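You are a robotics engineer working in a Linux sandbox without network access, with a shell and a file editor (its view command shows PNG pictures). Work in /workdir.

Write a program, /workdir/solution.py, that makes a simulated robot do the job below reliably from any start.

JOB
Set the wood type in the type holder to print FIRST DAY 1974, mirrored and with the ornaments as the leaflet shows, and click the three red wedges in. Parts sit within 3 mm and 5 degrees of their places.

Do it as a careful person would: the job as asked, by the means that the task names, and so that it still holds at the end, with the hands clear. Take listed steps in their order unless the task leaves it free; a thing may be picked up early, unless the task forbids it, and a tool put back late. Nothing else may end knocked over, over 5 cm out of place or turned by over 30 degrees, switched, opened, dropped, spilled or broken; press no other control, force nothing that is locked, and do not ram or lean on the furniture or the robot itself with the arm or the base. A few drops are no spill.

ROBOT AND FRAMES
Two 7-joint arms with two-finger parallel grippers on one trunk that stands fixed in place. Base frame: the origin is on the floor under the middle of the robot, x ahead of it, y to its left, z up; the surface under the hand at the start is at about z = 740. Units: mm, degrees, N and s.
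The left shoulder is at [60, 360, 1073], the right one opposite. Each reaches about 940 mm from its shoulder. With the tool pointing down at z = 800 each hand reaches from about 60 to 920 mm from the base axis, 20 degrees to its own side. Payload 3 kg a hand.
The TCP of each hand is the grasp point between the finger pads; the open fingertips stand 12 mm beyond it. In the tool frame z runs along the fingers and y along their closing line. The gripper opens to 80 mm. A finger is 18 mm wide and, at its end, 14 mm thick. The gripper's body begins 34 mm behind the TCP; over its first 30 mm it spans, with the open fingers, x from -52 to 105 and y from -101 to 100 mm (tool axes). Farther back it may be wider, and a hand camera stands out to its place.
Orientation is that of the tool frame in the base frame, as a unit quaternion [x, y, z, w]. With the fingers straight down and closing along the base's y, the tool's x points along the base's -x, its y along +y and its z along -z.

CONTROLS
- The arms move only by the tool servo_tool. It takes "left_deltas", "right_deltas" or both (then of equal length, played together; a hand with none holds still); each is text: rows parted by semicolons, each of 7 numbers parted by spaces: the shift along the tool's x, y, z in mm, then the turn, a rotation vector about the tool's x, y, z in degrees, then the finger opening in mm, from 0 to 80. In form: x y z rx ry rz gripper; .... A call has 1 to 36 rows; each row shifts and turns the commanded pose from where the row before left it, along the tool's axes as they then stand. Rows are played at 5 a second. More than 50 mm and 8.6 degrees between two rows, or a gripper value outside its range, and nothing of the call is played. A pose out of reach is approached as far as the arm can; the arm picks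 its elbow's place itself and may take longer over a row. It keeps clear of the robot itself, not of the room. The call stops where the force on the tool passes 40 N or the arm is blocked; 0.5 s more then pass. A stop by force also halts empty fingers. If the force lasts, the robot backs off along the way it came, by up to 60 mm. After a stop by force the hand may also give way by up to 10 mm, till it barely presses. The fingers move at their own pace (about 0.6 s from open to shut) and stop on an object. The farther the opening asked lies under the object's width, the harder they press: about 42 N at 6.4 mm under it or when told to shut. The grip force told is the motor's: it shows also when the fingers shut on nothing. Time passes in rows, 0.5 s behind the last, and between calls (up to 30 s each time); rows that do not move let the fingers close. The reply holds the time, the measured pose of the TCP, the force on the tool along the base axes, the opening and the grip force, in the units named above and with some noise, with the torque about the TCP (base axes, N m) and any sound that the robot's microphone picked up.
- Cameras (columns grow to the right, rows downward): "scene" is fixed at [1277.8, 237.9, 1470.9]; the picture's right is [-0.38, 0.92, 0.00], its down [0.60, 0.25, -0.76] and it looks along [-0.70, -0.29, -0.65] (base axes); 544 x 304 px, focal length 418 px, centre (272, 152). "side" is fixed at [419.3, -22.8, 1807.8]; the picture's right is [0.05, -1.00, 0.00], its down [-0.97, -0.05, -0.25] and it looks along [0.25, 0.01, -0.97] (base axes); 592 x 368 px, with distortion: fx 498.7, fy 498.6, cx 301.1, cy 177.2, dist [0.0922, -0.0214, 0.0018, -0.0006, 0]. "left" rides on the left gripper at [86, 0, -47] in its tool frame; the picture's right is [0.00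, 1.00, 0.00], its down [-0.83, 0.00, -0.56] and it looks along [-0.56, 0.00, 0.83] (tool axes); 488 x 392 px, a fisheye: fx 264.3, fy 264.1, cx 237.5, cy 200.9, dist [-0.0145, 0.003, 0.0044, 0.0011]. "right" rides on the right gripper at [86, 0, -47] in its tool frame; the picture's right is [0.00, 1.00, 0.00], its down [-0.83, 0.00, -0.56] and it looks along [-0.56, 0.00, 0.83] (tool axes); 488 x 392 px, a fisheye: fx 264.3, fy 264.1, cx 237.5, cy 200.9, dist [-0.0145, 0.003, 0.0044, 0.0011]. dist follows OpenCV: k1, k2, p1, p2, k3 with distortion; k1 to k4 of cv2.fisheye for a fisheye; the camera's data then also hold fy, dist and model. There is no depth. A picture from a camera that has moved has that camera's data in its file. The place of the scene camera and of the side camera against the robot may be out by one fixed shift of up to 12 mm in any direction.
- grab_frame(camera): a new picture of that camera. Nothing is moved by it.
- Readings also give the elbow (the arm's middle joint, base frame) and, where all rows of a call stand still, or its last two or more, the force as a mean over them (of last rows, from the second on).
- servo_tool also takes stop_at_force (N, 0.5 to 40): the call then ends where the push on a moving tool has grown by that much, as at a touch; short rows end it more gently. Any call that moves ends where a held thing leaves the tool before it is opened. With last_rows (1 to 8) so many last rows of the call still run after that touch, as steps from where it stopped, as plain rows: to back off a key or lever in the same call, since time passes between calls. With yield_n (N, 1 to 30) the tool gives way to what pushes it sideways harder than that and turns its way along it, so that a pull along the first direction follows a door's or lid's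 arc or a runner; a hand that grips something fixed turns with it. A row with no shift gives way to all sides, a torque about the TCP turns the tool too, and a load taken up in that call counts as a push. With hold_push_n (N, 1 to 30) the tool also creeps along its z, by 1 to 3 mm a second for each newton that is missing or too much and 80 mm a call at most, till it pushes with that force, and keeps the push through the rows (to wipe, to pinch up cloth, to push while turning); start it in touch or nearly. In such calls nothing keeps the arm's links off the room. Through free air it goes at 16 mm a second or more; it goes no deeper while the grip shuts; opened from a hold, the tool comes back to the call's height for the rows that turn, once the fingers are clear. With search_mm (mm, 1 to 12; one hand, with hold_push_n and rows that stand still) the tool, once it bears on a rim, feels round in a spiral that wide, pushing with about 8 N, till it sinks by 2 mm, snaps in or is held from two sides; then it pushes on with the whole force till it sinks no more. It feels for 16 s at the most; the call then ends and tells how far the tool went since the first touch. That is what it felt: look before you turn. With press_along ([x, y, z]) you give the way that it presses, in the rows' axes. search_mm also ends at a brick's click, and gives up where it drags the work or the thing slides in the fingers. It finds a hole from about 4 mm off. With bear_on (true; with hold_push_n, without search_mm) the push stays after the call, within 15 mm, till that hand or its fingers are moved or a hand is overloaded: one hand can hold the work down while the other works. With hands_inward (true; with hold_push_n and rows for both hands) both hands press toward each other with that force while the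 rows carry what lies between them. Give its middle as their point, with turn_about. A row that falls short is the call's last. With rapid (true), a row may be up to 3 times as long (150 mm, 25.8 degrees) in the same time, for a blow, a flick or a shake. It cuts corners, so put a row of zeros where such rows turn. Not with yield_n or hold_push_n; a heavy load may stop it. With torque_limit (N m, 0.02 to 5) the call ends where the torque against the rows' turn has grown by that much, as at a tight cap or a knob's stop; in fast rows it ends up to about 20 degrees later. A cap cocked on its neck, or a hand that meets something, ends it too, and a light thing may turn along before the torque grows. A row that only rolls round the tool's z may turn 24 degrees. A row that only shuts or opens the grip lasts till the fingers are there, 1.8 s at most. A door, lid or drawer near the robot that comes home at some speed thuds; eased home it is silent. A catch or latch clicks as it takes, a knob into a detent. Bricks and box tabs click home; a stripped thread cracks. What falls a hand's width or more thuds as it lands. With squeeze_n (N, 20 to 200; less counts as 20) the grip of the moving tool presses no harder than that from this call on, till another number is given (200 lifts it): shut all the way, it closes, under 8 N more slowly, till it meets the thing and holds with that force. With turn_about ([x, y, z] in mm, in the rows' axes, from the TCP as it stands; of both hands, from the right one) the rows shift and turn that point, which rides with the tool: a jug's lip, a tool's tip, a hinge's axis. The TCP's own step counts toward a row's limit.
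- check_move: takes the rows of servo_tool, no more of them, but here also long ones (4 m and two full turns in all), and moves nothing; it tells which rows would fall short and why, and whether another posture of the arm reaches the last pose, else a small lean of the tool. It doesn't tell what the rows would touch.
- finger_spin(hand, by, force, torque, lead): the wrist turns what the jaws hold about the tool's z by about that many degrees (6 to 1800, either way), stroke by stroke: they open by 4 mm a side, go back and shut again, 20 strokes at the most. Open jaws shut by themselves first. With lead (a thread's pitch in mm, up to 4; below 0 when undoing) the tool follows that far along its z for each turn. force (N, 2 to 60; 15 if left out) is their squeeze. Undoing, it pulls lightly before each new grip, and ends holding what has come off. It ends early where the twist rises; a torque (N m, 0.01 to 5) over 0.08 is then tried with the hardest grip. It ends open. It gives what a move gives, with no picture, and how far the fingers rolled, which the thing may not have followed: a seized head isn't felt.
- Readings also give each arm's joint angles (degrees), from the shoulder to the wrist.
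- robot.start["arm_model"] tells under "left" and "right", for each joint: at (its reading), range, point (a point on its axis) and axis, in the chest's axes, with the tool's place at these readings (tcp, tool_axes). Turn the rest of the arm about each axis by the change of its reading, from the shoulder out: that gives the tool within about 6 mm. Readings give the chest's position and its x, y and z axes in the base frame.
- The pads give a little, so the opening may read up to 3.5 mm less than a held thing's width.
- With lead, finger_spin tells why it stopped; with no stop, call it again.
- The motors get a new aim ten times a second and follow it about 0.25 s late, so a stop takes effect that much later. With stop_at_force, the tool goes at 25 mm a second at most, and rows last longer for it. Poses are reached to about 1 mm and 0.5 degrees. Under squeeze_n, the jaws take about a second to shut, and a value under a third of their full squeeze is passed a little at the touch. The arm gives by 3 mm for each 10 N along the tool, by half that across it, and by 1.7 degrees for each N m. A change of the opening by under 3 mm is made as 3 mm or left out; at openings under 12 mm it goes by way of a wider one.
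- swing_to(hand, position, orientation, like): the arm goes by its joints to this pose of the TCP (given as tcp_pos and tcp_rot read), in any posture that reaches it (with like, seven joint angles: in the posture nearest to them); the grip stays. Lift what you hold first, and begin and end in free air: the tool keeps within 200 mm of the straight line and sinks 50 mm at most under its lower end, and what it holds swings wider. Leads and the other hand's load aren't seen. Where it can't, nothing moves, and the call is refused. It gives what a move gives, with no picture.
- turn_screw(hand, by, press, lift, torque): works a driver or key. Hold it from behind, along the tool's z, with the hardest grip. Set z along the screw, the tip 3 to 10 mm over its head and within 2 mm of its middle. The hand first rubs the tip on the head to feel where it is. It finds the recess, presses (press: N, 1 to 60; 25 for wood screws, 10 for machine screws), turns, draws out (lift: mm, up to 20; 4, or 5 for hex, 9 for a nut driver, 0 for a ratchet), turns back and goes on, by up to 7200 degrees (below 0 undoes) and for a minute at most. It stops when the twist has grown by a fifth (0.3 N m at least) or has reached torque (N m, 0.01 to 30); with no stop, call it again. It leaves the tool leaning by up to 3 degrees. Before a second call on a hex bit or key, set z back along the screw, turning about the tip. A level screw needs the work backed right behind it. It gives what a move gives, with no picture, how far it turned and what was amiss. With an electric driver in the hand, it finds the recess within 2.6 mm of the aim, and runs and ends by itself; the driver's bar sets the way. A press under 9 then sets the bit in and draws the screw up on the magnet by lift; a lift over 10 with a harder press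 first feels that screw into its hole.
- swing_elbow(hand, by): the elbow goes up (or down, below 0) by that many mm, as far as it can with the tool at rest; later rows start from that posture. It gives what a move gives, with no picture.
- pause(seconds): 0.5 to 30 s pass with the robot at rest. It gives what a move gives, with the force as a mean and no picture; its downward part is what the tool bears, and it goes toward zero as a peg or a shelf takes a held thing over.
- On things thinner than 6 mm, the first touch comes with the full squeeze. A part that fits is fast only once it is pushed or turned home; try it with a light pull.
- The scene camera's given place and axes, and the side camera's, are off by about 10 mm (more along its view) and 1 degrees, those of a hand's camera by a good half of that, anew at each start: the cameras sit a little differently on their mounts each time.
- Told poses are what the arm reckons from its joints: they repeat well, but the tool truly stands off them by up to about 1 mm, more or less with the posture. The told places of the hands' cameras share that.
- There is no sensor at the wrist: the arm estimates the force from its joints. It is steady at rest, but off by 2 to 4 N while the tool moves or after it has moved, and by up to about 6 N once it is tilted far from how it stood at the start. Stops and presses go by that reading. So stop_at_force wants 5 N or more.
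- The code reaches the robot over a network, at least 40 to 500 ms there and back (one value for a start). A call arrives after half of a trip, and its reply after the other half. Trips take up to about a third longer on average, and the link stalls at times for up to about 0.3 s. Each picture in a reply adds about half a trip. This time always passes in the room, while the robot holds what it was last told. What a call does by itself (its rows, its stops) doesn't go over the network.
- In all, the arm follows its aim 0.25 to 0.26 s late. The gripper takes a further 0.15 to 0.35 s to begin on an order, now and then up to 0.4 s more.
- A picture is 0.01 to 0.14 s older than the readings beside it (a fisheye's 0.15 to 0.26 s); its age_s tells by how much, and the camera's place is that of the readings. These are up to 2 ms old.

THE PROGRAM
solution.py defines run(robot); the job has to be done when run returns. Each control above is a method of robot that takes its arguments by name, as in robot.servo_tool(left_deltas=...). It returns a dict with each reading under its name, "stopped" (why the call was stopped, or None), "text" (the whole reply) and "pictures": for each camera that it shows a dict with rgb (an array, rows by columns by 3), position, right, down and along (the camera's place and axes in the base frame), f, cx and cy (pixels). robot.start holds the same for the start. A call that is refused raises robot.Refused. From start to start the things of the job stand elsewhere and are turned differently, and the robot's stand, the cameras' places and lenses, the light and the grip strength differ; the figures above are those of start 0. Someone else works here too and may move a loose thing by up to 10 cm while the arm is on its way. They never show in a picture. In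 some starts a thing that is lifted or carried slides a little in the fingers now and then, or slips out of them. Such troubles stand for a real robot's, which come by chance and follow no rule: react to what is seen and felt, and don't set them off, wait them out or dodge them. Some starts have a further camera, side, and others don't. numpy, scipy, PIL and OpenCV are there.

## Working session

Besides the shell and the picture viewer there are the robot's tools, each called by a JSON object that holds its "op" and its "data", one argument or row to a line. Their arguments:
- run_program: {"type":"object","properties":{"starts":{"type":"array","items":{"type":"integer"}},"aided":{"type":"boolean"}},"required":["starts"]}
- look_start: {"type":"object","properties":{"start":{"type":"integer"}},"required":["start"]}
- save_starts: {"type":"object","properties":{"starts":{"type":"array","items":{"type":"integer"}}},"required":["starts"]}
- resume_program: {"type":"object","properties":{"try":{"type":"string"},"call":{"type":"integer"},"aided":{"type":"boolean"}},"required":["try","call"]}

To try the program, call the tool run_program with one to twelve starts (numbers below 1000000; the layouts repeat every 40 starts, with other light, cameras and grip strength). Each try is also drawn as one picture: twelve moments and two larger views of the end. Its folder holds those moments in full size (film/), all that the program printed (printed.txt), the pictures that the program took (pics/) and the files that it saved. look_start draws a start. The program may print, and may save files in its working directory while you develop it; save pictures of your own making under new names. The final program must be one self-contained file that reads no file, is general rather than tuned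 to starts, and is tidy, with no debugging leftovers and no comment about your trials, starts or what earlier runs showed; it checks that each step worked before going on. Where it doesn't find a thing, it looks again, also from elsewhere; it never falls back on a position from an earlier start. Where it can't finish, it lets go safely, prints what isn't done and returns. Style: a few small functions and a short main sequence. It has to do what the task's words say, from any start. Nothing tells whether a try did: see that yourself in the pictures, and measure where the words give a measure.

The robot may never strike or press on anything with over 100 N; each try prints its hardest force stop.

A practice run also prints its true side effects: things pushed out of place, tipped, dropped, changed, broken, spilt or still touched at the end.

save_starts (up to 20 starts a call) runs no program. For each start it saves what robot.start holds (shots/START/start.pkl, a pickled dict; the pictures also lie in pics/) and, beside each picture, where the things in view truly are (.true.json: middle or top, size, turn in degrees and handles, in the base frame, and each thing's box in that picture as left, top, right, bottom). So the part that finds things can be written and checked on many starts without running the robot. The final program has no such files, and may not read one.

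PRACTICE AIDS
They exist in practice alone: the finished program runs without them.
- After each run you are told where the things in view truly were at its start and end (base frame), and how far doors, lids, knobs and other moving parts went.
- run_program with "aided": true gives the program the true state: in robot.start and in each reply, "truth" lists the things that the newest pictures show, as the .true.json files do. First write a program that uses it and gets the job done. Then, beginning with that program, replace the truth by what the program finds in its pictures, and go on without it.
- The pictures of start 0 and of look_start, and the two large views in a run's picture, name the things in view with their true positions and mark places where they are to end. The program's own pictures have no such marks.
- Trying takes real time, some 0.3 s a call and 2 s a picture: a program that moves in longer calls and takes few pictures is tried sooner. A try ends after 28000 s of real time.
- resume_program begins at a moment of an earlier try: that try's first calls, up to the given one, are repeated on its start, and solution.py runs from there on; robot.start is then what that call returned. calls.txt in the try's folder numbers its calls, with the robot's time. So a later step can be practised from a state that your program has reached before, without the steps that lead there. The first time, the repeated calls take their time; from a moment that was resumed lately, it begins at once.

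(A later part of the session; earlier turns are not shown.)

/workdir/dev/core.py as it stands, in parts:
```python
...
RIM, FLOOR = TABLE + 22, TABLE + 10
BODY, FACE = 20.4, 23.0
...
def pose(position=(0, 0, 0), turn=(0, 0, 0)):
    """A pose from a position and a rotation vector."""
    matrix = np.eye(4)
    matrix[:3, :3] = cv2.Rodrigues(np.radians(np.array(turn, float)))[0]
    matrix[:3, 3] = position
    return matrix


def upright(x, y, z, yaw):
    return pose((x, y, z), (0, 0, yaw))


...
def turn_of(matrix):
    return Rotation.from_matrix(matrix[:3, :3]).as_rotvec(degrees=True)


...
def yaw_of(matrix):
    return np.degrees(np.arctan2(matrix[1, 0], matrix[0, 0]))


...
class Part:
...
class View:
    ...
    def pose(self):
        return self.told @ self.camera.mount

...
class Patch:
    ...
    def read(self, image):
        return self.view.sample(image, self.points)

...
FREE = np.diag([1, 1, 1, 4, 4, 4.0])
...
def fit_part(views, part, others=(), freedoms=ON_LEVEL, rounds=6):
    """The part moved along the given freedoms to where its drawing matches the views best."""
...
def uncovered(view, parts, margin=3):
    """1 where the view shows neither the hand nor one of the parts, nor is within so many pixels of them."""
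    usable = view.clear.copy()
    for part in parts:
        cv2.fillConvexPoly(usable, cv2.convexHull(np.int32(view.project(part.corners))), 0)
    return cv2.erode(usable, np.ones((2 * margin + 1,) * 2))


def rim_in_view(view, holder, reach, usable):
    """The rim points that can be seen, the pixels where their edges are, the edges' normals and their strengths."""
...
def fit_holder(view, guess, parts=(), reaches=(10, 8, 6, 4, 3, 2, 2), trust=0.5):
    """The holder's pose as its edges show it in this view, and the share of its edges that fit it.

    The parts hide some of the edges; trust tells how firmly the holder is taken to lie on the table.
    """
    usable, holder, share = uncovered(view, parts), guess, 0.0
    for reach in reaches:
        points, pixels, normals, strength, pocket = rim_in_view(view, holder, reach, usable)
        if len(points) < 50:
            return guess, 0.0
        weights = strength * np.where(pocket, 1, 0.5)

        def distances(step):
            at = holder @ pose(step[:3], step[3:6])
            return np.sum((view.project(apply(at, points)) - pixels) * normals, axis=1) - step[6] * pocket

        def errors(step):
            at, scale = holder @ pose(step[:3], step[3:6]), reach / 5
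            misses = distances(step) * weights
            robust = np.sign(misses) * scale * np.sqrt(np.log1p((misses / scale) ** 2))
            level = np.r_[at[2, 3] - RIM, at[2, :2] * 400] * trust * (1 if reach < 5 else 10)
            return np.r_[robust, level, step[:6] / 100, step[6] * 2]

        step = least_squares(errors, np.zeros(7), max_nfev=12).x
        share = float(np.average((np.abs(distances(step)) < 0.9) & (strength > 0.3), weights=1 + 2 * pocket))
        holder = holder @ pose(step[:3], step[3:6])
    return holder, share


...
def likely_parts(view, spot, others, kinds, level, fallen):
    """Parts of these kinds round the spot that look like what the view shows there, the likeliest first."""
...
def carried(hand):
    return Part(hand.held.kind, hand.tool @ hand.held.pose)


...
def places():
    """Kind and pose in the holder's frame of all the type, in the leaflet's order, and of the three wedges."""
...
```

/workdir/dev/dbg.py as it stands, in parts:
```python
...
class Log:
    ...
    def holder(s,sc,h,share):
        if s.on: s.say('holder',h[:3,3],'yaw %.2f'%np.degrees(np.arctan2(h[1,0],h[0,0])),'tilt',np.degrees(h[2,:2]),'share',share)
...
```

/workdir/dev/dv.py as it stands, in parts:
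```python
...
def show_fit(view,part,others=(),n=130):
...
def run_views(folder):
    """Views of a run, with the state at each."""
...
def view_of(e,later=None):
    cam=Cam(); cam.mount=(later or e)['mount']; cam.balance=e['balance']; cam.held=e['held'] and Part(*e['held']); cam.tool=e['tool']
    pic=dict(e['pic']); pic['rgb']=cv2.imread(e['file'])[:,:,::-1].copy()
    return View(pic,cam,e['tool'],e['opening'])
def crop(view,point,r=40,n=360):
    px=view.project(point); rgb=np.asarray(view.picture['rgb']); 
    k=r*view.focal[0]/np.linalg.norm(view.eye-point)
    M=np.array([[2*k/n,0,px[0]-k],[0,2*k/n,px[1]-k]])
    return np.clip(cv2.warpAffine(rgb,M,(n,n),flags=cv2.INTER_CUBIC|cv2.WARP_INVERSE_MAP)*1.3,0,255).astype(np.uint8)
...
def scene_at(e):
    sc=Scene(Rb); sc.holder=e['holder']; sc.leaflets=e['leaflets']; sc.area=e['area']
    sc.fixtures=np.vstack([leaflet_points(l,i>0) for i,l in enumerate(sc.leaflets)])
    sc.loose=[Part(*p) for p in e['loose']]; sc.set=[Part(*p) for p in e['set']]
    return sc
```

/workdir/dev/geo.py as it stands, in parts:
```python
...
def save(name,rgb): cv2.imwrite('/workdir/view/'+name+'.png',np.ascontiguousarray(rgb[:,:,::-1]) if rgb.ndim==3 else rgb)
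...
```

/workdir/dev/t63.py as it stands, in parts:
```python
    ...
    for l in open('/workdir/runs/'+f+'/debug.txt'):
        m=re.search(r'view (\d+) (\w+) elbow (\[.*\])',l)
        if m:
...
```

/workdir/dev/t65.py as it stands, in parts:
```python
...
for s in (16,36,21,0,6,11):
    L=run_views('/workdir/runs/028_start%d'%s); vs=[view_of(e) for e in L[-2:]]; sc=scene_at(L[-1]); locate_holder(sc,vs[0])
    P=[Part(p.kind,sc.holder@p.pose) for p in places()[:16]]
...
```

{"op": "run_program", "data": {
  "starts": [25,29,13,39]
}}

```text
start 25: the program ran to its end; ended at 2589 s after 1317 calls; force stops 0; side effects: none; picture: runs/030_start25/film.png
truly, at the start (base frame, mm): type holder middle [551.0, 120.0, 751.0], turned 91.0 degrees; letter f type middle [747.0, -91.0, 752.0], turned 7.0 degrees; letter i type middle [709.0, 282.0, 752.0], turned 25.0 degrees; letter r type middle [638.0, 372.0, 752.0], turned 149.0 degrees; letter s type middle [664.0, -155.0, 752.0], turned -58.0 degrees; letter t type middle [653.0, 162.0, 752.0], turned 34.0 degrees; letter d type middle [523.0, -41.0, 752.0], turned 92.0 degrees; letter a type middle [822.0, -128.0, 752.0], turned 30.0 degrees; letter y type middle [604.0, 290.0, 752.0], turned -127.0 degrees; post horn type middle [516.0, -115.0, 752.0], turned 80.0 degrees; star type middle [566.0, 459.0, 752.0], turned -156.0 degrees; figure one type middle [711.0, -159.0, 752.0], turned -52.0 degrees; figure nine type middle [653.0, 491.0, 752.0], turned -110.0 degrees; figure seven type middle [645.0, 287.0, 752.0], turned -26.0 degrees; figure four type middle [744.0, 228.0, 752.0], turned 117.0 degrees; star type middle [603.0, 243.0, 752.0], turned -82.0 degrees
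truly, at the end (base frame, mm): type holder middle [551.0, 120.0, 751.0], turned 91.0 degrees; letter f type middle [516.0, 177.0, 762.0], turned 91.0 degrees; letter i type middle [516.0, 165.0, 762.0], turned 91.0 degrees; letter r type middle [516.0, 153.0, 762.0], turned 91.0 degrees; letter s type middle [517.0, 138.0, 762.0], turned -89.0 degrees; letter t type middle [517.0, 123.0, 762.0], turned 92.0 degrees; letter d type middle [549.0, 183.0, 762.0], turned 91.0 degrees; letter a type middle [549.0, 167.0, 762.0], turned 91.0 degrees; letter y type middle [550.0, 150.0, 762.0], turned 91.0 degrees; post horn type middle [551.0, 125.0, 762.0], turned 91.0 degrees; star type middle [583.0, 187.0, 762.0], turned 92.0 degrees; figure one type middle [583.0, 173.0, 762.0], turned 92.0 degrees; figure nine type middle [584.0, 160.0, 762.0], turned 92.0 degrees; figure seven type middle [583.0, 146.0, 762.0], turned 92.0 degrees; figure four type middle [584.0, 131.0, 762.0], turned 92.0 degrees; star type middle [584.0, 115.0, 762.0], turned -90.0 degrees
While setting the F: dropped.
While setting the I: dropped.
While setting the R: dropped.
While setting the T: dropped.
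While setting the A: dropped.
While setting the Y: dropped.
While setting the 4: dropped.
While setting the wedge: dropped.
While setting the wedge: the part's face can't be read from there.
While setting the wedge: dropped.
Not done: setting the wedge has failed. Still to be set: ['wedge']

start 29: the program ran to its end; ended at 1689 s after 794 calls; force stops 0; side effects: none; picture: runs/030_start29/film.png
truly, at the start (base frame, mm): type holder middle [574.0, 2.0, 751.0], turned 169.0 degrees; letter f type middle [575.0, -190.0, 752.0], turned -71.0 degrees; letter i type middle [776.0, 46.0, 752.0], turned 117.0 degrees; letter r type middle [668.0, 236.0, 752.0], turned 97.0 degrees; letter s type middle [776.0, -243.0, 752.0], turned -55.0 degrees; letter t type middle [714.0, 110.0, 752.0], turned 80.0 degrees; letter d type middle [753.0, -93.0, 752.0], turned 168.0 degrees; letter a type middle [824.0, 88.0, 752.0], turned -71.0 degrees; letter y type middle [749.0, 233.0, 752.0], turned -30.0 degrees; post horn type middle [702.0, -156.0, 752.0], turned -83.0 degrees; star type middle [647.0, 403.0, 752.0], turned 127.0 degrees; figure one type middle [648.0, -189.0, 752.0], turned 50.0 degrees; figure nine type middle [789.0, 386.0, 752.0], turned 150.0 degrees; figure seven type middle [590.0, 109.0, 752.0], turned -30.0 degrees; figure four type middle [817.0, 336.0, 752.0], turned -165.0 degrees; star type middle [687.0, 171.0, 752.0], turned 169.0 degrees
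truly, at the end (base frame, mm): type holder middle [574.0, 2.0, 751.0], turned 169.0 degrees; letter f type middle [511.0, -21.0, 762.0], turned 169.0 degrees; letter i type middle [522.0, -23.0, 762.0], turned 169.0 degrees; letter r type middle [535.0, -25.0, 762.0], turned 169.0 degrees; letter s type middle [550.0, -28.0, 762.0], turned -11.0 degrees; letter t type middle [565.0, -31.0, 762.0], turned 169.0 degrees; letter d type middle [512.0, 13.0, 762.0], turned 169.0 degrees; letter a type middle [528.0, 10.0, 762.0], turned 169.0 degrees; letter y type middle [544.0, 7.0, 762.0], turned 169.0 degrees; post horn type middle [569.0, 3.0, 762.0], turned 170.0 degrees; star type middle [586.0, 34.0, 762.0], turned 170.0 degrees; figure one type middle [529.0, 44.0, 762.0], turned 169.0 degrees; figure nine type middle [541.0, 42.0, 762.0], turned 169.0 degrees; figure seven type middle [555.0, 39.0, 762.0], turned 169.0 degrees; figure four type middle [570.0, 36.0, 762.0], turned 169.0 degrees; star type middle [515.0, 47.0, 762.0], turned 169.0 degrees
While setting the T: dropped.
While setting the A: dropped.
While setting the horn: dropped.
While setting the 7: dropped.
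While setting the 7: the 7 isn't as it was seen before.
While setting the waves: dropped.
While setting the wedge: dropped.
While setting the wedge: the wedge isn't as it was seen before.
While setting the wedge: the wedge isn't as it was seen before.
While setting the wedge: dropped.
The type is set and the three wedges have clicked in.

start 13: the program ran to its end; ended at 1352 s after 524 calls; force stops 0; side effects: none; picture: runs/030_start13/film.png
truly, at the start (base frame, mm): type holder middle [500.0, 188.0, 751.0], turned -164.0 degrees; letter f type middle [688.0, -158.0, 752.0], turned -38.0 degrees; letter i type middle [710.0, 208.0, 752.0], turned -144.0 degrees; letter r type middle [698.0, 439.0, 752.0], turned 108.0 degrees; letter s type middle [690.0, -215.0, 752.0], turned -56.0 degrees; letter t type middle [785.0, 344.0, 752.0], turned -18.0 degrees; letter d type middle [737.0, 134.0, 752.0], turned -8.0 degrees; letter a type middle [608.0, -68.0, 752.0], turned -158.0 degrees; letter y type middle [831.0, 403.0, 752.0], turned 165.0 degrees; post horn type middle [664.0, 63.0, 752.0], turned -139.0 degrees; star type middle [599.0, 352.0, 752.0], turned 131.0 degrees; figure one type middle [668.0, -281.0, 752.0], turned -108.0 degrees; figure nine type middle [666.0, 295.0, 752.0], turned 153.0 degrees; figure seven type middle [768.0, 94.0, 752.0], turned 74.0 degrees; figure four type middle [645.0, 410.0, 752.0], turned 126.0 degrees; star type middle [672.0, 128.0, 752.0], turned -104.0 degrees
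truly, at the end (base frame, mm): type holder middle [500.0, 188.0, 751.0], turned -164.0 degrees; letter f type middle [454.0, 139.0, 762.0], turned -163.0 degrees; letter i type middle [465.0, 142.0, 762.0], turned 16.0 degrees; letter r type middle [478.0, 146.0, 762.0], turned -164.0 degrees; letter s type middle [492.0, 150.0, 762.0], turned -163.0 degrees; letter t type middle [507.0, 154.0, 762.0], turned -164.0 degrees; letter d type middle [439.0, 169.0, 762.0], turned -164.0 degrees; letter a type middle [457.0, 175.0, 762.0], turned -164.0 degrees; letter y type middle [476.0, 145.0, 785.0], turned -170.0 degrees; post horn type middle [664.0, 63.0, 752.0], turned -139.0 degrees; star type middle [599.0, 352.0, 752.0], turned 131.0 degrees; figure one type middle [668.0, -281.0, 752.0], turned -108.0 degrees; figure nine type middle [666.0, 295.0, 752.0], turned 153.0 degrees; figure seven type middle [768.0, 94.0, 752.0], turned 74.0 degrees; figure four type middle [645.0, 410.0, 752.0], turned 126.0 degrees; star type middle [672.0, 128.0, 752.0], turned -104.0 degrees
While setting the D: dropped.
While setting the Y: dropped.
Not done: a Y can't be found. Still to be set: ['Y', 'horn', 'star', '1', '9', '7', '4', 'star', 'waves', 'wedge', 'wedge', 'wedge']

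start 39: the program ran to its end; ended at 1196 s after 371 calls; force stops 0; side effects: none; picture: runs/030_start39/film.png
truly, at the start (base frame, mm): type holder middle [723.0, 61.0, 751.0], turned -91.0 degrees; letter f type middle [585.0, -330.0, 752.0], turned 168.0 degrees; letter i type middle [557.0, 12.0, 752.0], turned -53.0 degrees; letter r type middle [835.0, 326.0, 752.0], turned 85.0 degrees; letter s type middle [563.0, 142.0, 752.0], turned -75.0 degrees; letter t type middle [639.0, 71.0, 752.0], turned 175.0 degrees; letter d type middle [639.0, -223.0, 752.0], turned -63.0 degrees; letter a type middle [761.0, -127.0, 752.0], turned 138.0 degrees; letter y type middle [841.0, 54.0, 752.0], turned 119.0 degrees; post horn type middle [488.0, -13.0, 752.0], turned 37.0 degrees; star type middle [601.0, 246.0, 752.0], turned 15.0 degrees; figure one type middle [600.0, -279.0, 752.0], turned -9.0 degrees; figure nine type middle [793.0, 281.0, 752.0], turned 66.0 degrees; figure seven type middle [709.0, 216.0, 752.0], turned -178.0 degrees; figure four type middle [643.0, 198.0, 752.0], turned 24.0 degrees; star type middle [580.0, 89.0, 752.0], turned -61.0 degrees
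truly, at the end (base frame, mm): type holder middle [723.0, 61.0, 751.0], turned -91.0 degrees; letter f type middle [688.0, 68.0, 762.0], turned 177.0 degrees; letter i type middle [557.0, 12.0, 752.0], turned -53.0 degrees; letter r type middle [835.0, 326.0, 752.0], turned 85.0 degrees; letter s type middle [563.0, 142.0, 752.0], turned -75.0 degrees; letter t type middle [639.0, 71.0, 752.0], turned 175.0 degrees; letter d type middle [639.0, -223.0, 752.0], turned -63.0 degrees; letter a type middle [761.0, -127.0, 752.0], turned 138.0 degrees; letter y type middle [841.0, 54.0, 752.0], turned 119.0 degrees; post horn type middle [488.0, -13.0, 752.0], turned 37.0 degrees; star type middle [601.0, 246.0, 752.0], turned 15.0 degrees; figure one type middle [600.0, -279.0, 752.0], turned -9.0 degrees; figure nine type middle [793.0, 281.0, 752.0], turned 66.0 degrees; figure seven type middle [709.0, 216.0, 752.0], turned -178.0 degrees; figure four type middle [643.0, 198.0, 752.0], turned 24.0 degrees; star type middle [580.0, 89.0, 752.0], turned -61.0 degrees
While setting the F: dropped.
While setting the F: the F isn't as it was seen before.
While setting the F: the F isn't as it was seen before.
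While setting the F: the F isn't as it was seen before.
While setting the F: the F isn't as it was seen before.
While setting the F: the F isn't as it was seen before.
While setting the F: the F isn't as it was seen before.
While setting the F: the F isn't as it was seen before.
While setting the F: the F isn't as it was seen before.
While setting the F: the F isn't as it was seen before.
While setting the F: the F isn't as it was seen before.
While setting the F: the F isn't as it was seen before.
While setting the F: the F isn't as it was seen before.
While setting the F: the F isn't as it was seen before.
While setting the F: the F isn't as it was seen before.
While setting the F: the F isn't as it was seen before.
While setting the F: the F isn't as it was seen before.
While setting the F: the F isn't as it was seen before.
While setting the F: the F isn't as it was seen before.
While setting the F: the F isn't as it was seen before.
Not done: setting the F has failed. Still to be set: ['F', 'I', 'R', 'S', 'T', 'D', 'A', 'Y', 'horn', 'star', '1', '9', '7', '4', 'star', 'waves', 'wedge', 'wedge', 'wedge']
```

```bash
cd /workdir; for s in 25 13 39; do f=runs/030_start$s/debug.txt; n=$(grep -n "DROP" $f | tail -1 | cut -d: -f1); echo == $s; sed -n "$n,\$p" $f | grep -v -E "  move|elbow|leaning" | head -24 | cut -c1-150; done
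```

```text
== 25
1739 DROP wedge holder [514.15  55.19 794.3 ] [-63.43  38.08  31.85]
1739 SETBACK dropped
1750 holder [550.49 119.56 761.57] yaw 91.50 tilt [-0.03 -0.04] share 1.00
1772 examined wedge [441.86  46.04 747.  ] yaw -82.3 up 0.00 misfit 0.04
1772 note wedge [441.86  46.04 747.  ] yaw -82.3 up 0.00 misfit 0.04
1772 approach wedge right Grip(heading=90, pitch=23, roll=0, depth=5, ahead=-3, aside=0.0)
1783 note wedge [441.15  45.58 747.  ] yaw -82.0 up 0.00 misfit 0.04
1798 hold wedge change [0.44 0.56 0.  ] [ 0. -0. -0.] misfit 0.06
1798 hold wedge change [-0.32  0.56  0.3 ] [-0.   -1.56  0.  ] misfit 0.05
1798 put down [560.   -40.   741.34] tilt 11.00 tool tilt 56.00
1809 approach wedge left Grip(heading=180, pitch=0, roll=0.0, depth=4.9, ahead=0.0, aside=0.0)
1819 note wedge [559.66 -40.25 750.2 ] yaw 19.3 up 1.00 misfit 0.05
1826 aim 0.46 drop 6.49
1833 holder search 0.31 547.49 119.56 96
1833 holder [550.49 119.56 761.57] yaw 91.50 tilt [-0.03 -0.04] share 0.00
1840 holder [549.7  118.68 760.57] yaw 91.68 tilt [0.02 0.01] share 0.97
1840 hold wedge change [ 0.65 -0.03  0.  ] [ 0. -0.  0.] misfit 0.08
1840 hold wedge change [-1.94 -0.07  2.1 ] [-0.   -0.86  0.  ] misfit 0.05
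1840 aim 0.47 drop 6.52
1846 holder search 0.34 546.70 118.68 96
1846 holder [549.7  118.68 760.57] yaw 91.68 tilt [0.02 0.01] share 0.00
1852 holder [549.44 118.89 760.43] yaw 91.68 tilt [0.02 0.01] share 0.99
1852 hold wedge change [-0.18  0.04 -0.  ] [-0.  0.  0.] misfit 0.09
1852 hold wedge change [-2.49 -0.01  2.04] [ 0.   -0.99  0.  ] misfit 0.05
== 13
 564 DROP Y holder [477.16 145.16 793.  ] [33.92 34.36 31.07]
 564 SETBACK dropped
 572 holder [500.25 187.7  761.91] yaw -163.66 tilt [-0.03  0.05] share 0.94
 602 examined Y [480.15 150.69 774.8 ] yaw -168.7 up -1.00 misfit 0.30
 602 note Y [480.15 150.69 774.8 ] yaw -168.7 up -1.00 misfit 0.30
 649 examined Y [480.98 137.11 772.3 ] yaw 84.1 up 0.00 misfit 0.30
 649 note Y [480.98 137.11 772.3 ] yaw 84.1 up 0.00 misfit 0.30
 696 examined Y [484.3  137.65 770.2 ] yaw -20.1 up 0.00 misfit 0.30
 696 note Y [484.3  137.65 770.2 ] yaw -20.1 up 0.00 misfit 0.30
 744 examined Y [481.64 137.81 772.3 ] yaw 83.6 up 0.00 misfit 0.30
 744 note Y [481.64 137.81 772.3 ] yaw 83.6 up 0.00 misfit 0.30
 783 examined Y [483.35 162.2  762.8 ] yaw -66.1 up -1.00 misfit 0.24
 783 note Y [483.35 162.2  762.8 ] yaw -66.1 up -1.00 misfit 0.24
 815 examined star [598.99 352.02 750.2 ] yaw 131.0 up 1.00 misfit 0.08
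 815 note star [598.99 352.02 750.2 ] yaw 131.0 up 1.00 misfit 0.08
 841 examined 4 [645.19 410.06 750.2 ] yaw 125.7 up 1.00 misfit 0.11
 841 note 4 [645.19 410.06 750.2 ] yaw 125.7 up 1.00 misfit 0.11
 901 note wedge [ 726.5  -115.06  750.2 ] yaw 38.1 up 1.00 misfit 0.03
 901 note wedge [ 751.18 -232.29  750.2 ] yaw 82.7 up 1.00 misfit 0.06
 902 note wedge [560.24 -38.32 750.2 ] yaw -9.5 up 1.00 misfit 0.03
 904 note waves [ 549.34 -254.26  750.2 ] yaw 82.6 up 1.00 misfit 0.23
 905 note horn [663.93  62.22 750.2 ] yaw -138.4 up 1.00 misfit 0.08
 906 note L [665.25 370.01 750.2 ] yaw 88.9 up 1.00 misfit 0.07
 907 note horn [ 547.76 -635.96  750.2 ] yaw -64.1 up 1.00 misfit 0.32
== 39
 218 DROP F holder [691.21  81.47 793.8 ] [-19.79 -33.    31.8 ]
 218 SETBACK dropped
 227 holder [723.61  60.86 761.96] yaw -91.11 tilt [0.04 0.07] share 0.94
 263 examined F [686.84  69.72 760.3 ] yaw -174.9 up 0.00 misfit 0.17
 263 note F [686.84  69.72 760.3 ] yaw -174.9 up 0.00 misfit 0.17
 265 approach F right Grip(heading=270, pitch=23, roll=0, depth=2.5, ahead=-3, aside=0.0)
 282 note F [688.12  67.41 760.3 ] yaw 170.5 up 0.00 misfit 0.29
 282 SETBACK the F isn't as it was seen before
 293 holder [724.01  60.73 762.  ] yaw -91.16 tilt [0.01 0.07] share 0.96
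 331 examined F [687.3   69.69 760.3 ] yaw -174.7 up 0.00 misfit 0.18
 331 note F [687.3   69.69 760.3 ] yaw -174.7 up 0.00 misfit 0.18
 332 approach F right Grip(heading=270, pitch=23, roll=0, depth=2.5, ahead=-3, aside=0.0)
 350 note F [688.36  64.12 760.3 ] yaw -160.9 up 0.00 misfit 0.27
 350 SETBACK the F isn't as it was seen before
 359 holder [723.66  60.6  762.06] yaw -91.15 tilt [-0.    0.06] share 0.94
 397 examined F [687.13  69.66 760.3 ] yaw -174.2 up 0.00 misfit 0.17
 397 note F [687.13  69.66 760.3 ] yaw -174.2 up 0.00 misfit 0.17
 398 approach F right Grip(heading=270, pitch=23, roll=0, depth=2.5, ahead=-3, aside=0.0)
 419 note F [688.76  67.71 760.3 ] yaw 175.2 up 0.00 misfit 0.33
 419 SETBACK the F isn't as it was seen before
 429 holder [723.77  60.71 762.23] yaw -91.11 tilt [0.03 0.09] share 0.94
 461 examined F [686.98  69.57 760.3 ] yaw -174.4 up 0.00 misfit 0.17
 461 note F [686.98  69.57 760.3 ] yaw -174.4 up 0.00 misfit 0.17
 461 approach F right Grip(heading=270, pitch=23, roll=0, depth=2.5, ahead=-3, aside=0.0)
```

```bash
cd /workdir/dev; f=../runs/030_start25/debug.txt; n=$(grep -n "DROP" $f | tail -1 | cut -d: -f1); sed -n "$((n+36)),$((n+75))p" $f | cut -c1-150 | grep -v hold.w; cat > t68.py <<'E'
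from dv import *
import re
rows=[]
for s,at in ((13,(476,145,785)),(39,(688,68,762))):
    L=run_views('/workdir/runs/030_start%d'%s)
    txt=open('/workdir/runs/030_start%d/debug.txt'%s).read(); txt=txt[txt.rindex('DROP'):]
    n=int(re.search(r'view (\d+)',txt).group(1)); print(s,n)
    rows.append(np.hstack([crop(view_of(e),np.array(at,float),45,245) for e in L[n:n+6]]))
save('a',np.vstack(rows))
E
python3 t68.py
```

```text
1814   move r [ 350. -500.  980.] hd -0 err [-0.8 -0.1 -0.8] w 29.8 F [1.9 1.2 2.1] t 1561.30  
1817   move l [560.01 -40.6  810.  ] hd -160 err [ 0.19  0.   -1.6 ] w 29.6 F [-1.1  1.2  2. ] t 1567.00  
1819 view 153 left elbow [376.0, 373.2, 1156.0]
1819 note wedge [559.66 -40.25 750.2 ] yaw 19.3 up 1.00 misfit 0.05
1822   move l [559.66 -40.25 781.4 ] hd -161 err [0.24 0.65 0.2 ] w 29.6 F [-2.4  0.3 -0.3] t 1570.00  
1823   move l [559.9 -39.6 767.5] hd -161 err [-0.2  0.4 -0.6] w 29.6 F [-0.8  0.8  1.3] t 1571.60 {'stop_at_force': 8} 
1825   move l [559.7 -39.2 766.9] hd -161 err [ 0.1 -0.1  0.4] w 19.6 F [-0.8  0.3  1.9] t 1573.50  
1826   move l [559.88 -39.29 810.  ] hd -161 err [ 0.32 -0.41 -0.6 ] w 19.6 F [-0.8  2.6 -0.8] t 1574.80  
1826 aim 0.46 drop 6.49
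1827 elbow [379.1, 381.9, 1140.9] [375.1, 373.9, 1157.0]
1831   move l [585.65  52.33 810.  ] hd -89 err [ 0.15 -0.13  0.4 ] w 19.6 F [-1.1  0.8  1.1] t 1579.40  
1833 view 154 left elbow [355.8, 422.0, 1197.0]
1833 holder search 0.31 547.49 119.56 96
1833 holder [550.49 119.56 761.57] yaw 91.50 tilt [-0.03 -0.04] share 0.00
1835 elbow [355.8, 422.0, 1197.0] [338.0, 376.2, 1244.0]
1839   move l [528.04 130.56 946.57] hd -26 err [ 0.56 -0.06  0.03] w 19.6 F [-0.3  0.  -0.1] t 1583.80  
1840 view 155 left elbow [210.0, 406.1, 1360.1]
1840 holder [549.7  118.68 760.57] yaw 91.68 tilt [0.02 0.01] share 0.97
1840 aim 0.47 drop 6.52
1844   move l [585.12  50.9  810.  ] hd -88 err [ 0.08 -0.1   0.6 ] w 19.6 F [0.6 0.7 0.1] t 1587.30  
1846 view 156 left elbow [349.1, 403.9, 1217.9]
1846 holder search 0.34 546.70 118.68 96
1846 holder [549.7  118.68 760.57] yaw 91.68 tilt [0.02 0.01] share 0.00
1847 elbow [349.1, 403.9, 1217.9] [342.0, 386.8, 1234.9]
1850   move l [527.27 129.73 945.57] hd -26 err [-1.27 -0.03 -0.07] w 19.6 F [-0.7  1.9  0.6] t 1591.70  
1851 view 157 left elbow [220.8, 427.9, 1349.0]
1852 holder [549.44 118.89 760.43] yaw 91.68 tilt [0.02 0.01] share 0.99
1852 aim 0.47 drop 4.60
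1856   move l [584.82  53.3  810.  ] hd -88 err [ 0.48 -0.1   0.  ] w 19.6 F [-1.   2.4  1. ] t 1595.30  
1857 view 158 left elbow [349.1, 401.9, 1218.9]
1857 holder search 0.33 549.44 118.89 96
1857 holder [549.44 118.89 760.43] yaw 91.68 tilt [0.02 0.01] share 0.00
1858 elbow [349.1, 401.9, 1218.9] [342.9, 386.2, 1233.8]
1861   move l [527.02 129.94 945.43] hd -26 err [ 0.58  0.26 -0.23] w 19.6 F [-0.2  1.1 -1. ] t 1599.70  
1862 view 159 left elbow [223.0, 431.9, 1346.8]
1863 holder [549.52 118.75 760.66] yaw 91.66 tilt [0.03 0.01] share 0.97
13 58
39 31
```

View /workdir/view/a.png

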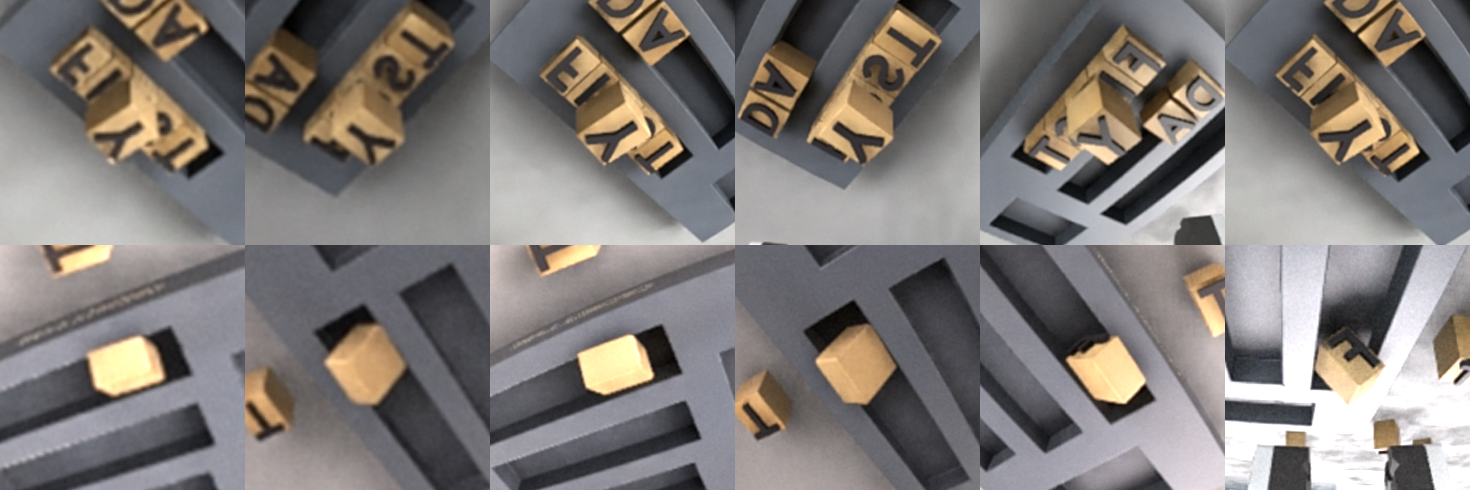

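```bash
cd /workdir/dev; cat > t69.py <<'E'
from dv import *
def sh(t,p): print(t,p.kind,p.middle,'%.0f up %.2f %.2f'%(yaw_of(p.pose),p.pose[2,2],p.misfit),turn_of(p.pose))
L=run_views('/workdir/runs/030_start39'); vs=[view_of(e) for e in L[33:37]]; sc=scene_at(L[36])
F=[p for p in sc.loose if p.kind=='F'][0]; F.seated=True
a=fit_part(vs[:3],F,[],FREE,rounds=12); sh('free',a); b=fit_part(vs,a,[],FREE,rounds=12); sh('free4',b)
ims=[np.hstack([show_fit(v,p,[],180) for v in vs]) for p in (F,b)]
L=run_views('/workdir/runs/030_start13'); vs=[view_of(e) for e in L[60:63]]; sc=scene_at(L[60])
Y=Part('Y',upright(476,145,773,-170)); y=fit_part(vs,Y,sc.known); sh('Y',y)
for v in vs:
  for oth in (sc.known,[]):
    for p in likely_parts(v,np.array([477,145,783.]),oth,['Y'],FLOOR+FACE,'Y')[:3]: sh('  cand%d'%len(oth),p)
ims.append(np.hstack([show_fit(v,y,sc.known,180) for v in vs+vs[:1]]))
save('a',np.hstack([np.vstack(ims[:2]),np.vstack([ims[2],ims[2]*0])]))
E
python3 t69.py; cat > t70.py <<'E'
from dv import *
import re,core
for f in ['030_start25']+['028_start%d'%s for s in (0,6,11,16,21,36)]:
    L=run_views('/workdir/runs/'+f); lines=open('/workdir/runs/'+f+'/debug.txt').read().split('\n'); k=0
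    for i,l in enumerate(lines):
        if 'share 0.00' in l and k<2:
            n=[int(m.group(1)) for m in (re.search(r'view (\d+)',x) for x in lines[i-3:i]) if m]
            if not n: continue
            k+=1; e=L[n[-1]]; v=view_of(e); sc=scene_at(e); parts=sc.seated+([carried(v.camera)] if v.camera.held else [Part(places()[len(sc.set)].kind,sc.holder@places()[len(sc.set)].pose)] if len(sc.set)<19 else [])
            pts=rim_in_view(v,sc.holder,3,uncovered(v,parts)); 
            src=open('core.py').read().replace('len(points) < 50','len(points) < 20'); ns={}; 
            if 'M' not in globals():
                import types; M=types.ModuleType('m'); sys.modules['m']=M; exec(src,M.__dict__)
            h,s=M.fit_holder(v,sc.holder,parts,(5,4,3,2,2)); nxt=L[min(n[-1]+2,len(L)-1)]['holder']
            print(f,n[-1],len(sc.set),'pts',len(pts[0]),'pocket',pts[4].sum(),'share %.2f'%s,(h-sc.holder)[:3,3],'%.2f'%(yaw_of(h)-yaw_of(sc.holder)),'wide',(nxt-sc.holder)[:3,3])
E
python3 t70.py
```

```text
free F [687.65  69.29 760.61] -172 up 0.11 0.18 [   1.29  113.25 -125.62]
free4 F [687.99  69.31 760.47] -175 up 0.10 0.23 [   8.36  113.03 -124.68]
Y Y [475.91 144.88 783.2 ] -171 up 1.00 0.13 [  -0.     -0.   -170.65]
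  cand21 Y [479.39 137.8  783.3 ] 75 up 0.00 -0.50 [-75.73 -58.11  58.11]
  cand21 Y [475.85 139.54 783.3 ] -105 up 0.00 -0.50 [ 61.52 -80.18 -80.18]
  cand21 Y [475.97 136.45 783.3 ] -90 up 0.00 -0.49 [ 69.28 -69.28 -69.28]
  cand0 Y [485.85 153.21 783.3 ] -75 up 0.00 -0.61 [-75.73  58.11 -58.11]
  cand0 Y [485.85 153.21 783.3 ] 105 up 0.00 -0.61 [61.52 80.18 80.18]
  cand0 Y [476.68 144.4  783.2 ] -165 up 1.00 -0.59 [  -0.   -0. -165.]
  cand21 Y [476.51 137.13 783.3 ] -45 up 0.00 -0.50 [-84.92  35.18 -35.18]
  cand21 Y [475.44 129.32 783.2 ] 105 up 1.00 -0.49 [  0.   0. 105.]
  cand21 Y [480.22 137.27 783.3 ] 120 up 0.00 -0.49 [52.38 90.73 90.73]
  cand0 Y [474.89 145.7  783.2 ] -165 up 1.00 -0.82 [  -0.   -0. -165.]
  cand0 Y [475.42 145.27 783.2 ] 180 up 1.00 -0.80 [  0.   0. 180.]
  cand0 Y [474.37 146.14 781.2 ] -75 up 0.00 -0.72 [ 58.11  75.73 -58.11]
  cand21 Y [477.23 161.06 783.2 ] 75 up 1.00 -0.62 [ 0.  0. 75.]
  cand21 Y [476.01 153.65 781.2 ] -120 up 0.00 -0.60 [ 90.73  52.38 -90.73]
  cand21 Y [479.46 160.47 783.2 ] 60 up 1.00 -0.60 [ 0.  0. 60.]
  cand0 Y [476.53 144.3  783.2 ] -165 up 1.00 -0.58 [  -0.   -0. -165.]
  cand0 Y [476.53 144.3  783.2 ] 180 up 1.00 -0.56 [  0.   0. 180.]
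  cand0 Y [481.28 140.5  783.2 ] -75 up 1.00 -0.55 [  0.   0. -75.]
030_start25 154 18 pts 47 pocket 9 share 0.95 [-0.8  -0.41 -0.57] -0.18 wide [-0.79 -0.88 -0.99]
030_start25 156 18 pts 47 pocket 9 share 0.91 [0.09 0.49 0.39] -0.29 wide [-0.25  0.22 -0.14]
028_start0 99 18 pts 49 pocket 9 share 0.90 [-0.22 -0.17 -0.14] 0.02 wide [ 0.32 -0.49 -0.46]
028_start0 102 18 pts 45 pocket 0 share 0.82 [0.01 0.15 0.04] -0.11 wide [ 0.93 -0.08 -0.36]
028_start6 104 18 pts 42 pocket 0 share 0.98 [ 0.06  0.88 -0.05] 0.05 wide [ 0.18 -0.17 -0.21]
028_start11 96 19 pts 98 pocket 0 share 0.94 [-1.09 -1.23 -0.52] 0.31 wide [0. 0. 0.]
028_start16 114 18 pts 49 pocket 0 share 0.86 [-0.31 -0.42  0.29] 0.18 wide [ 0.3  -0.26 -0.25]
028_start21 104 19 pts 96 pocket 0 share 0.95 [-0.03 -1.25  0.64] 0.03 wide [-0.03 -1.25  0.64]
028_start21 106 19 pts 91 pocket 0 share 0.94 [ 0.09  0.11 -0.25] 0.01 wide [0. 0. 0.]
028_start36 107 18 pts 43 pocket 0 share 0.98 [-0.1   0.85  0.23] -0.02 wide [ 0.71  0.47 -0.47]
```

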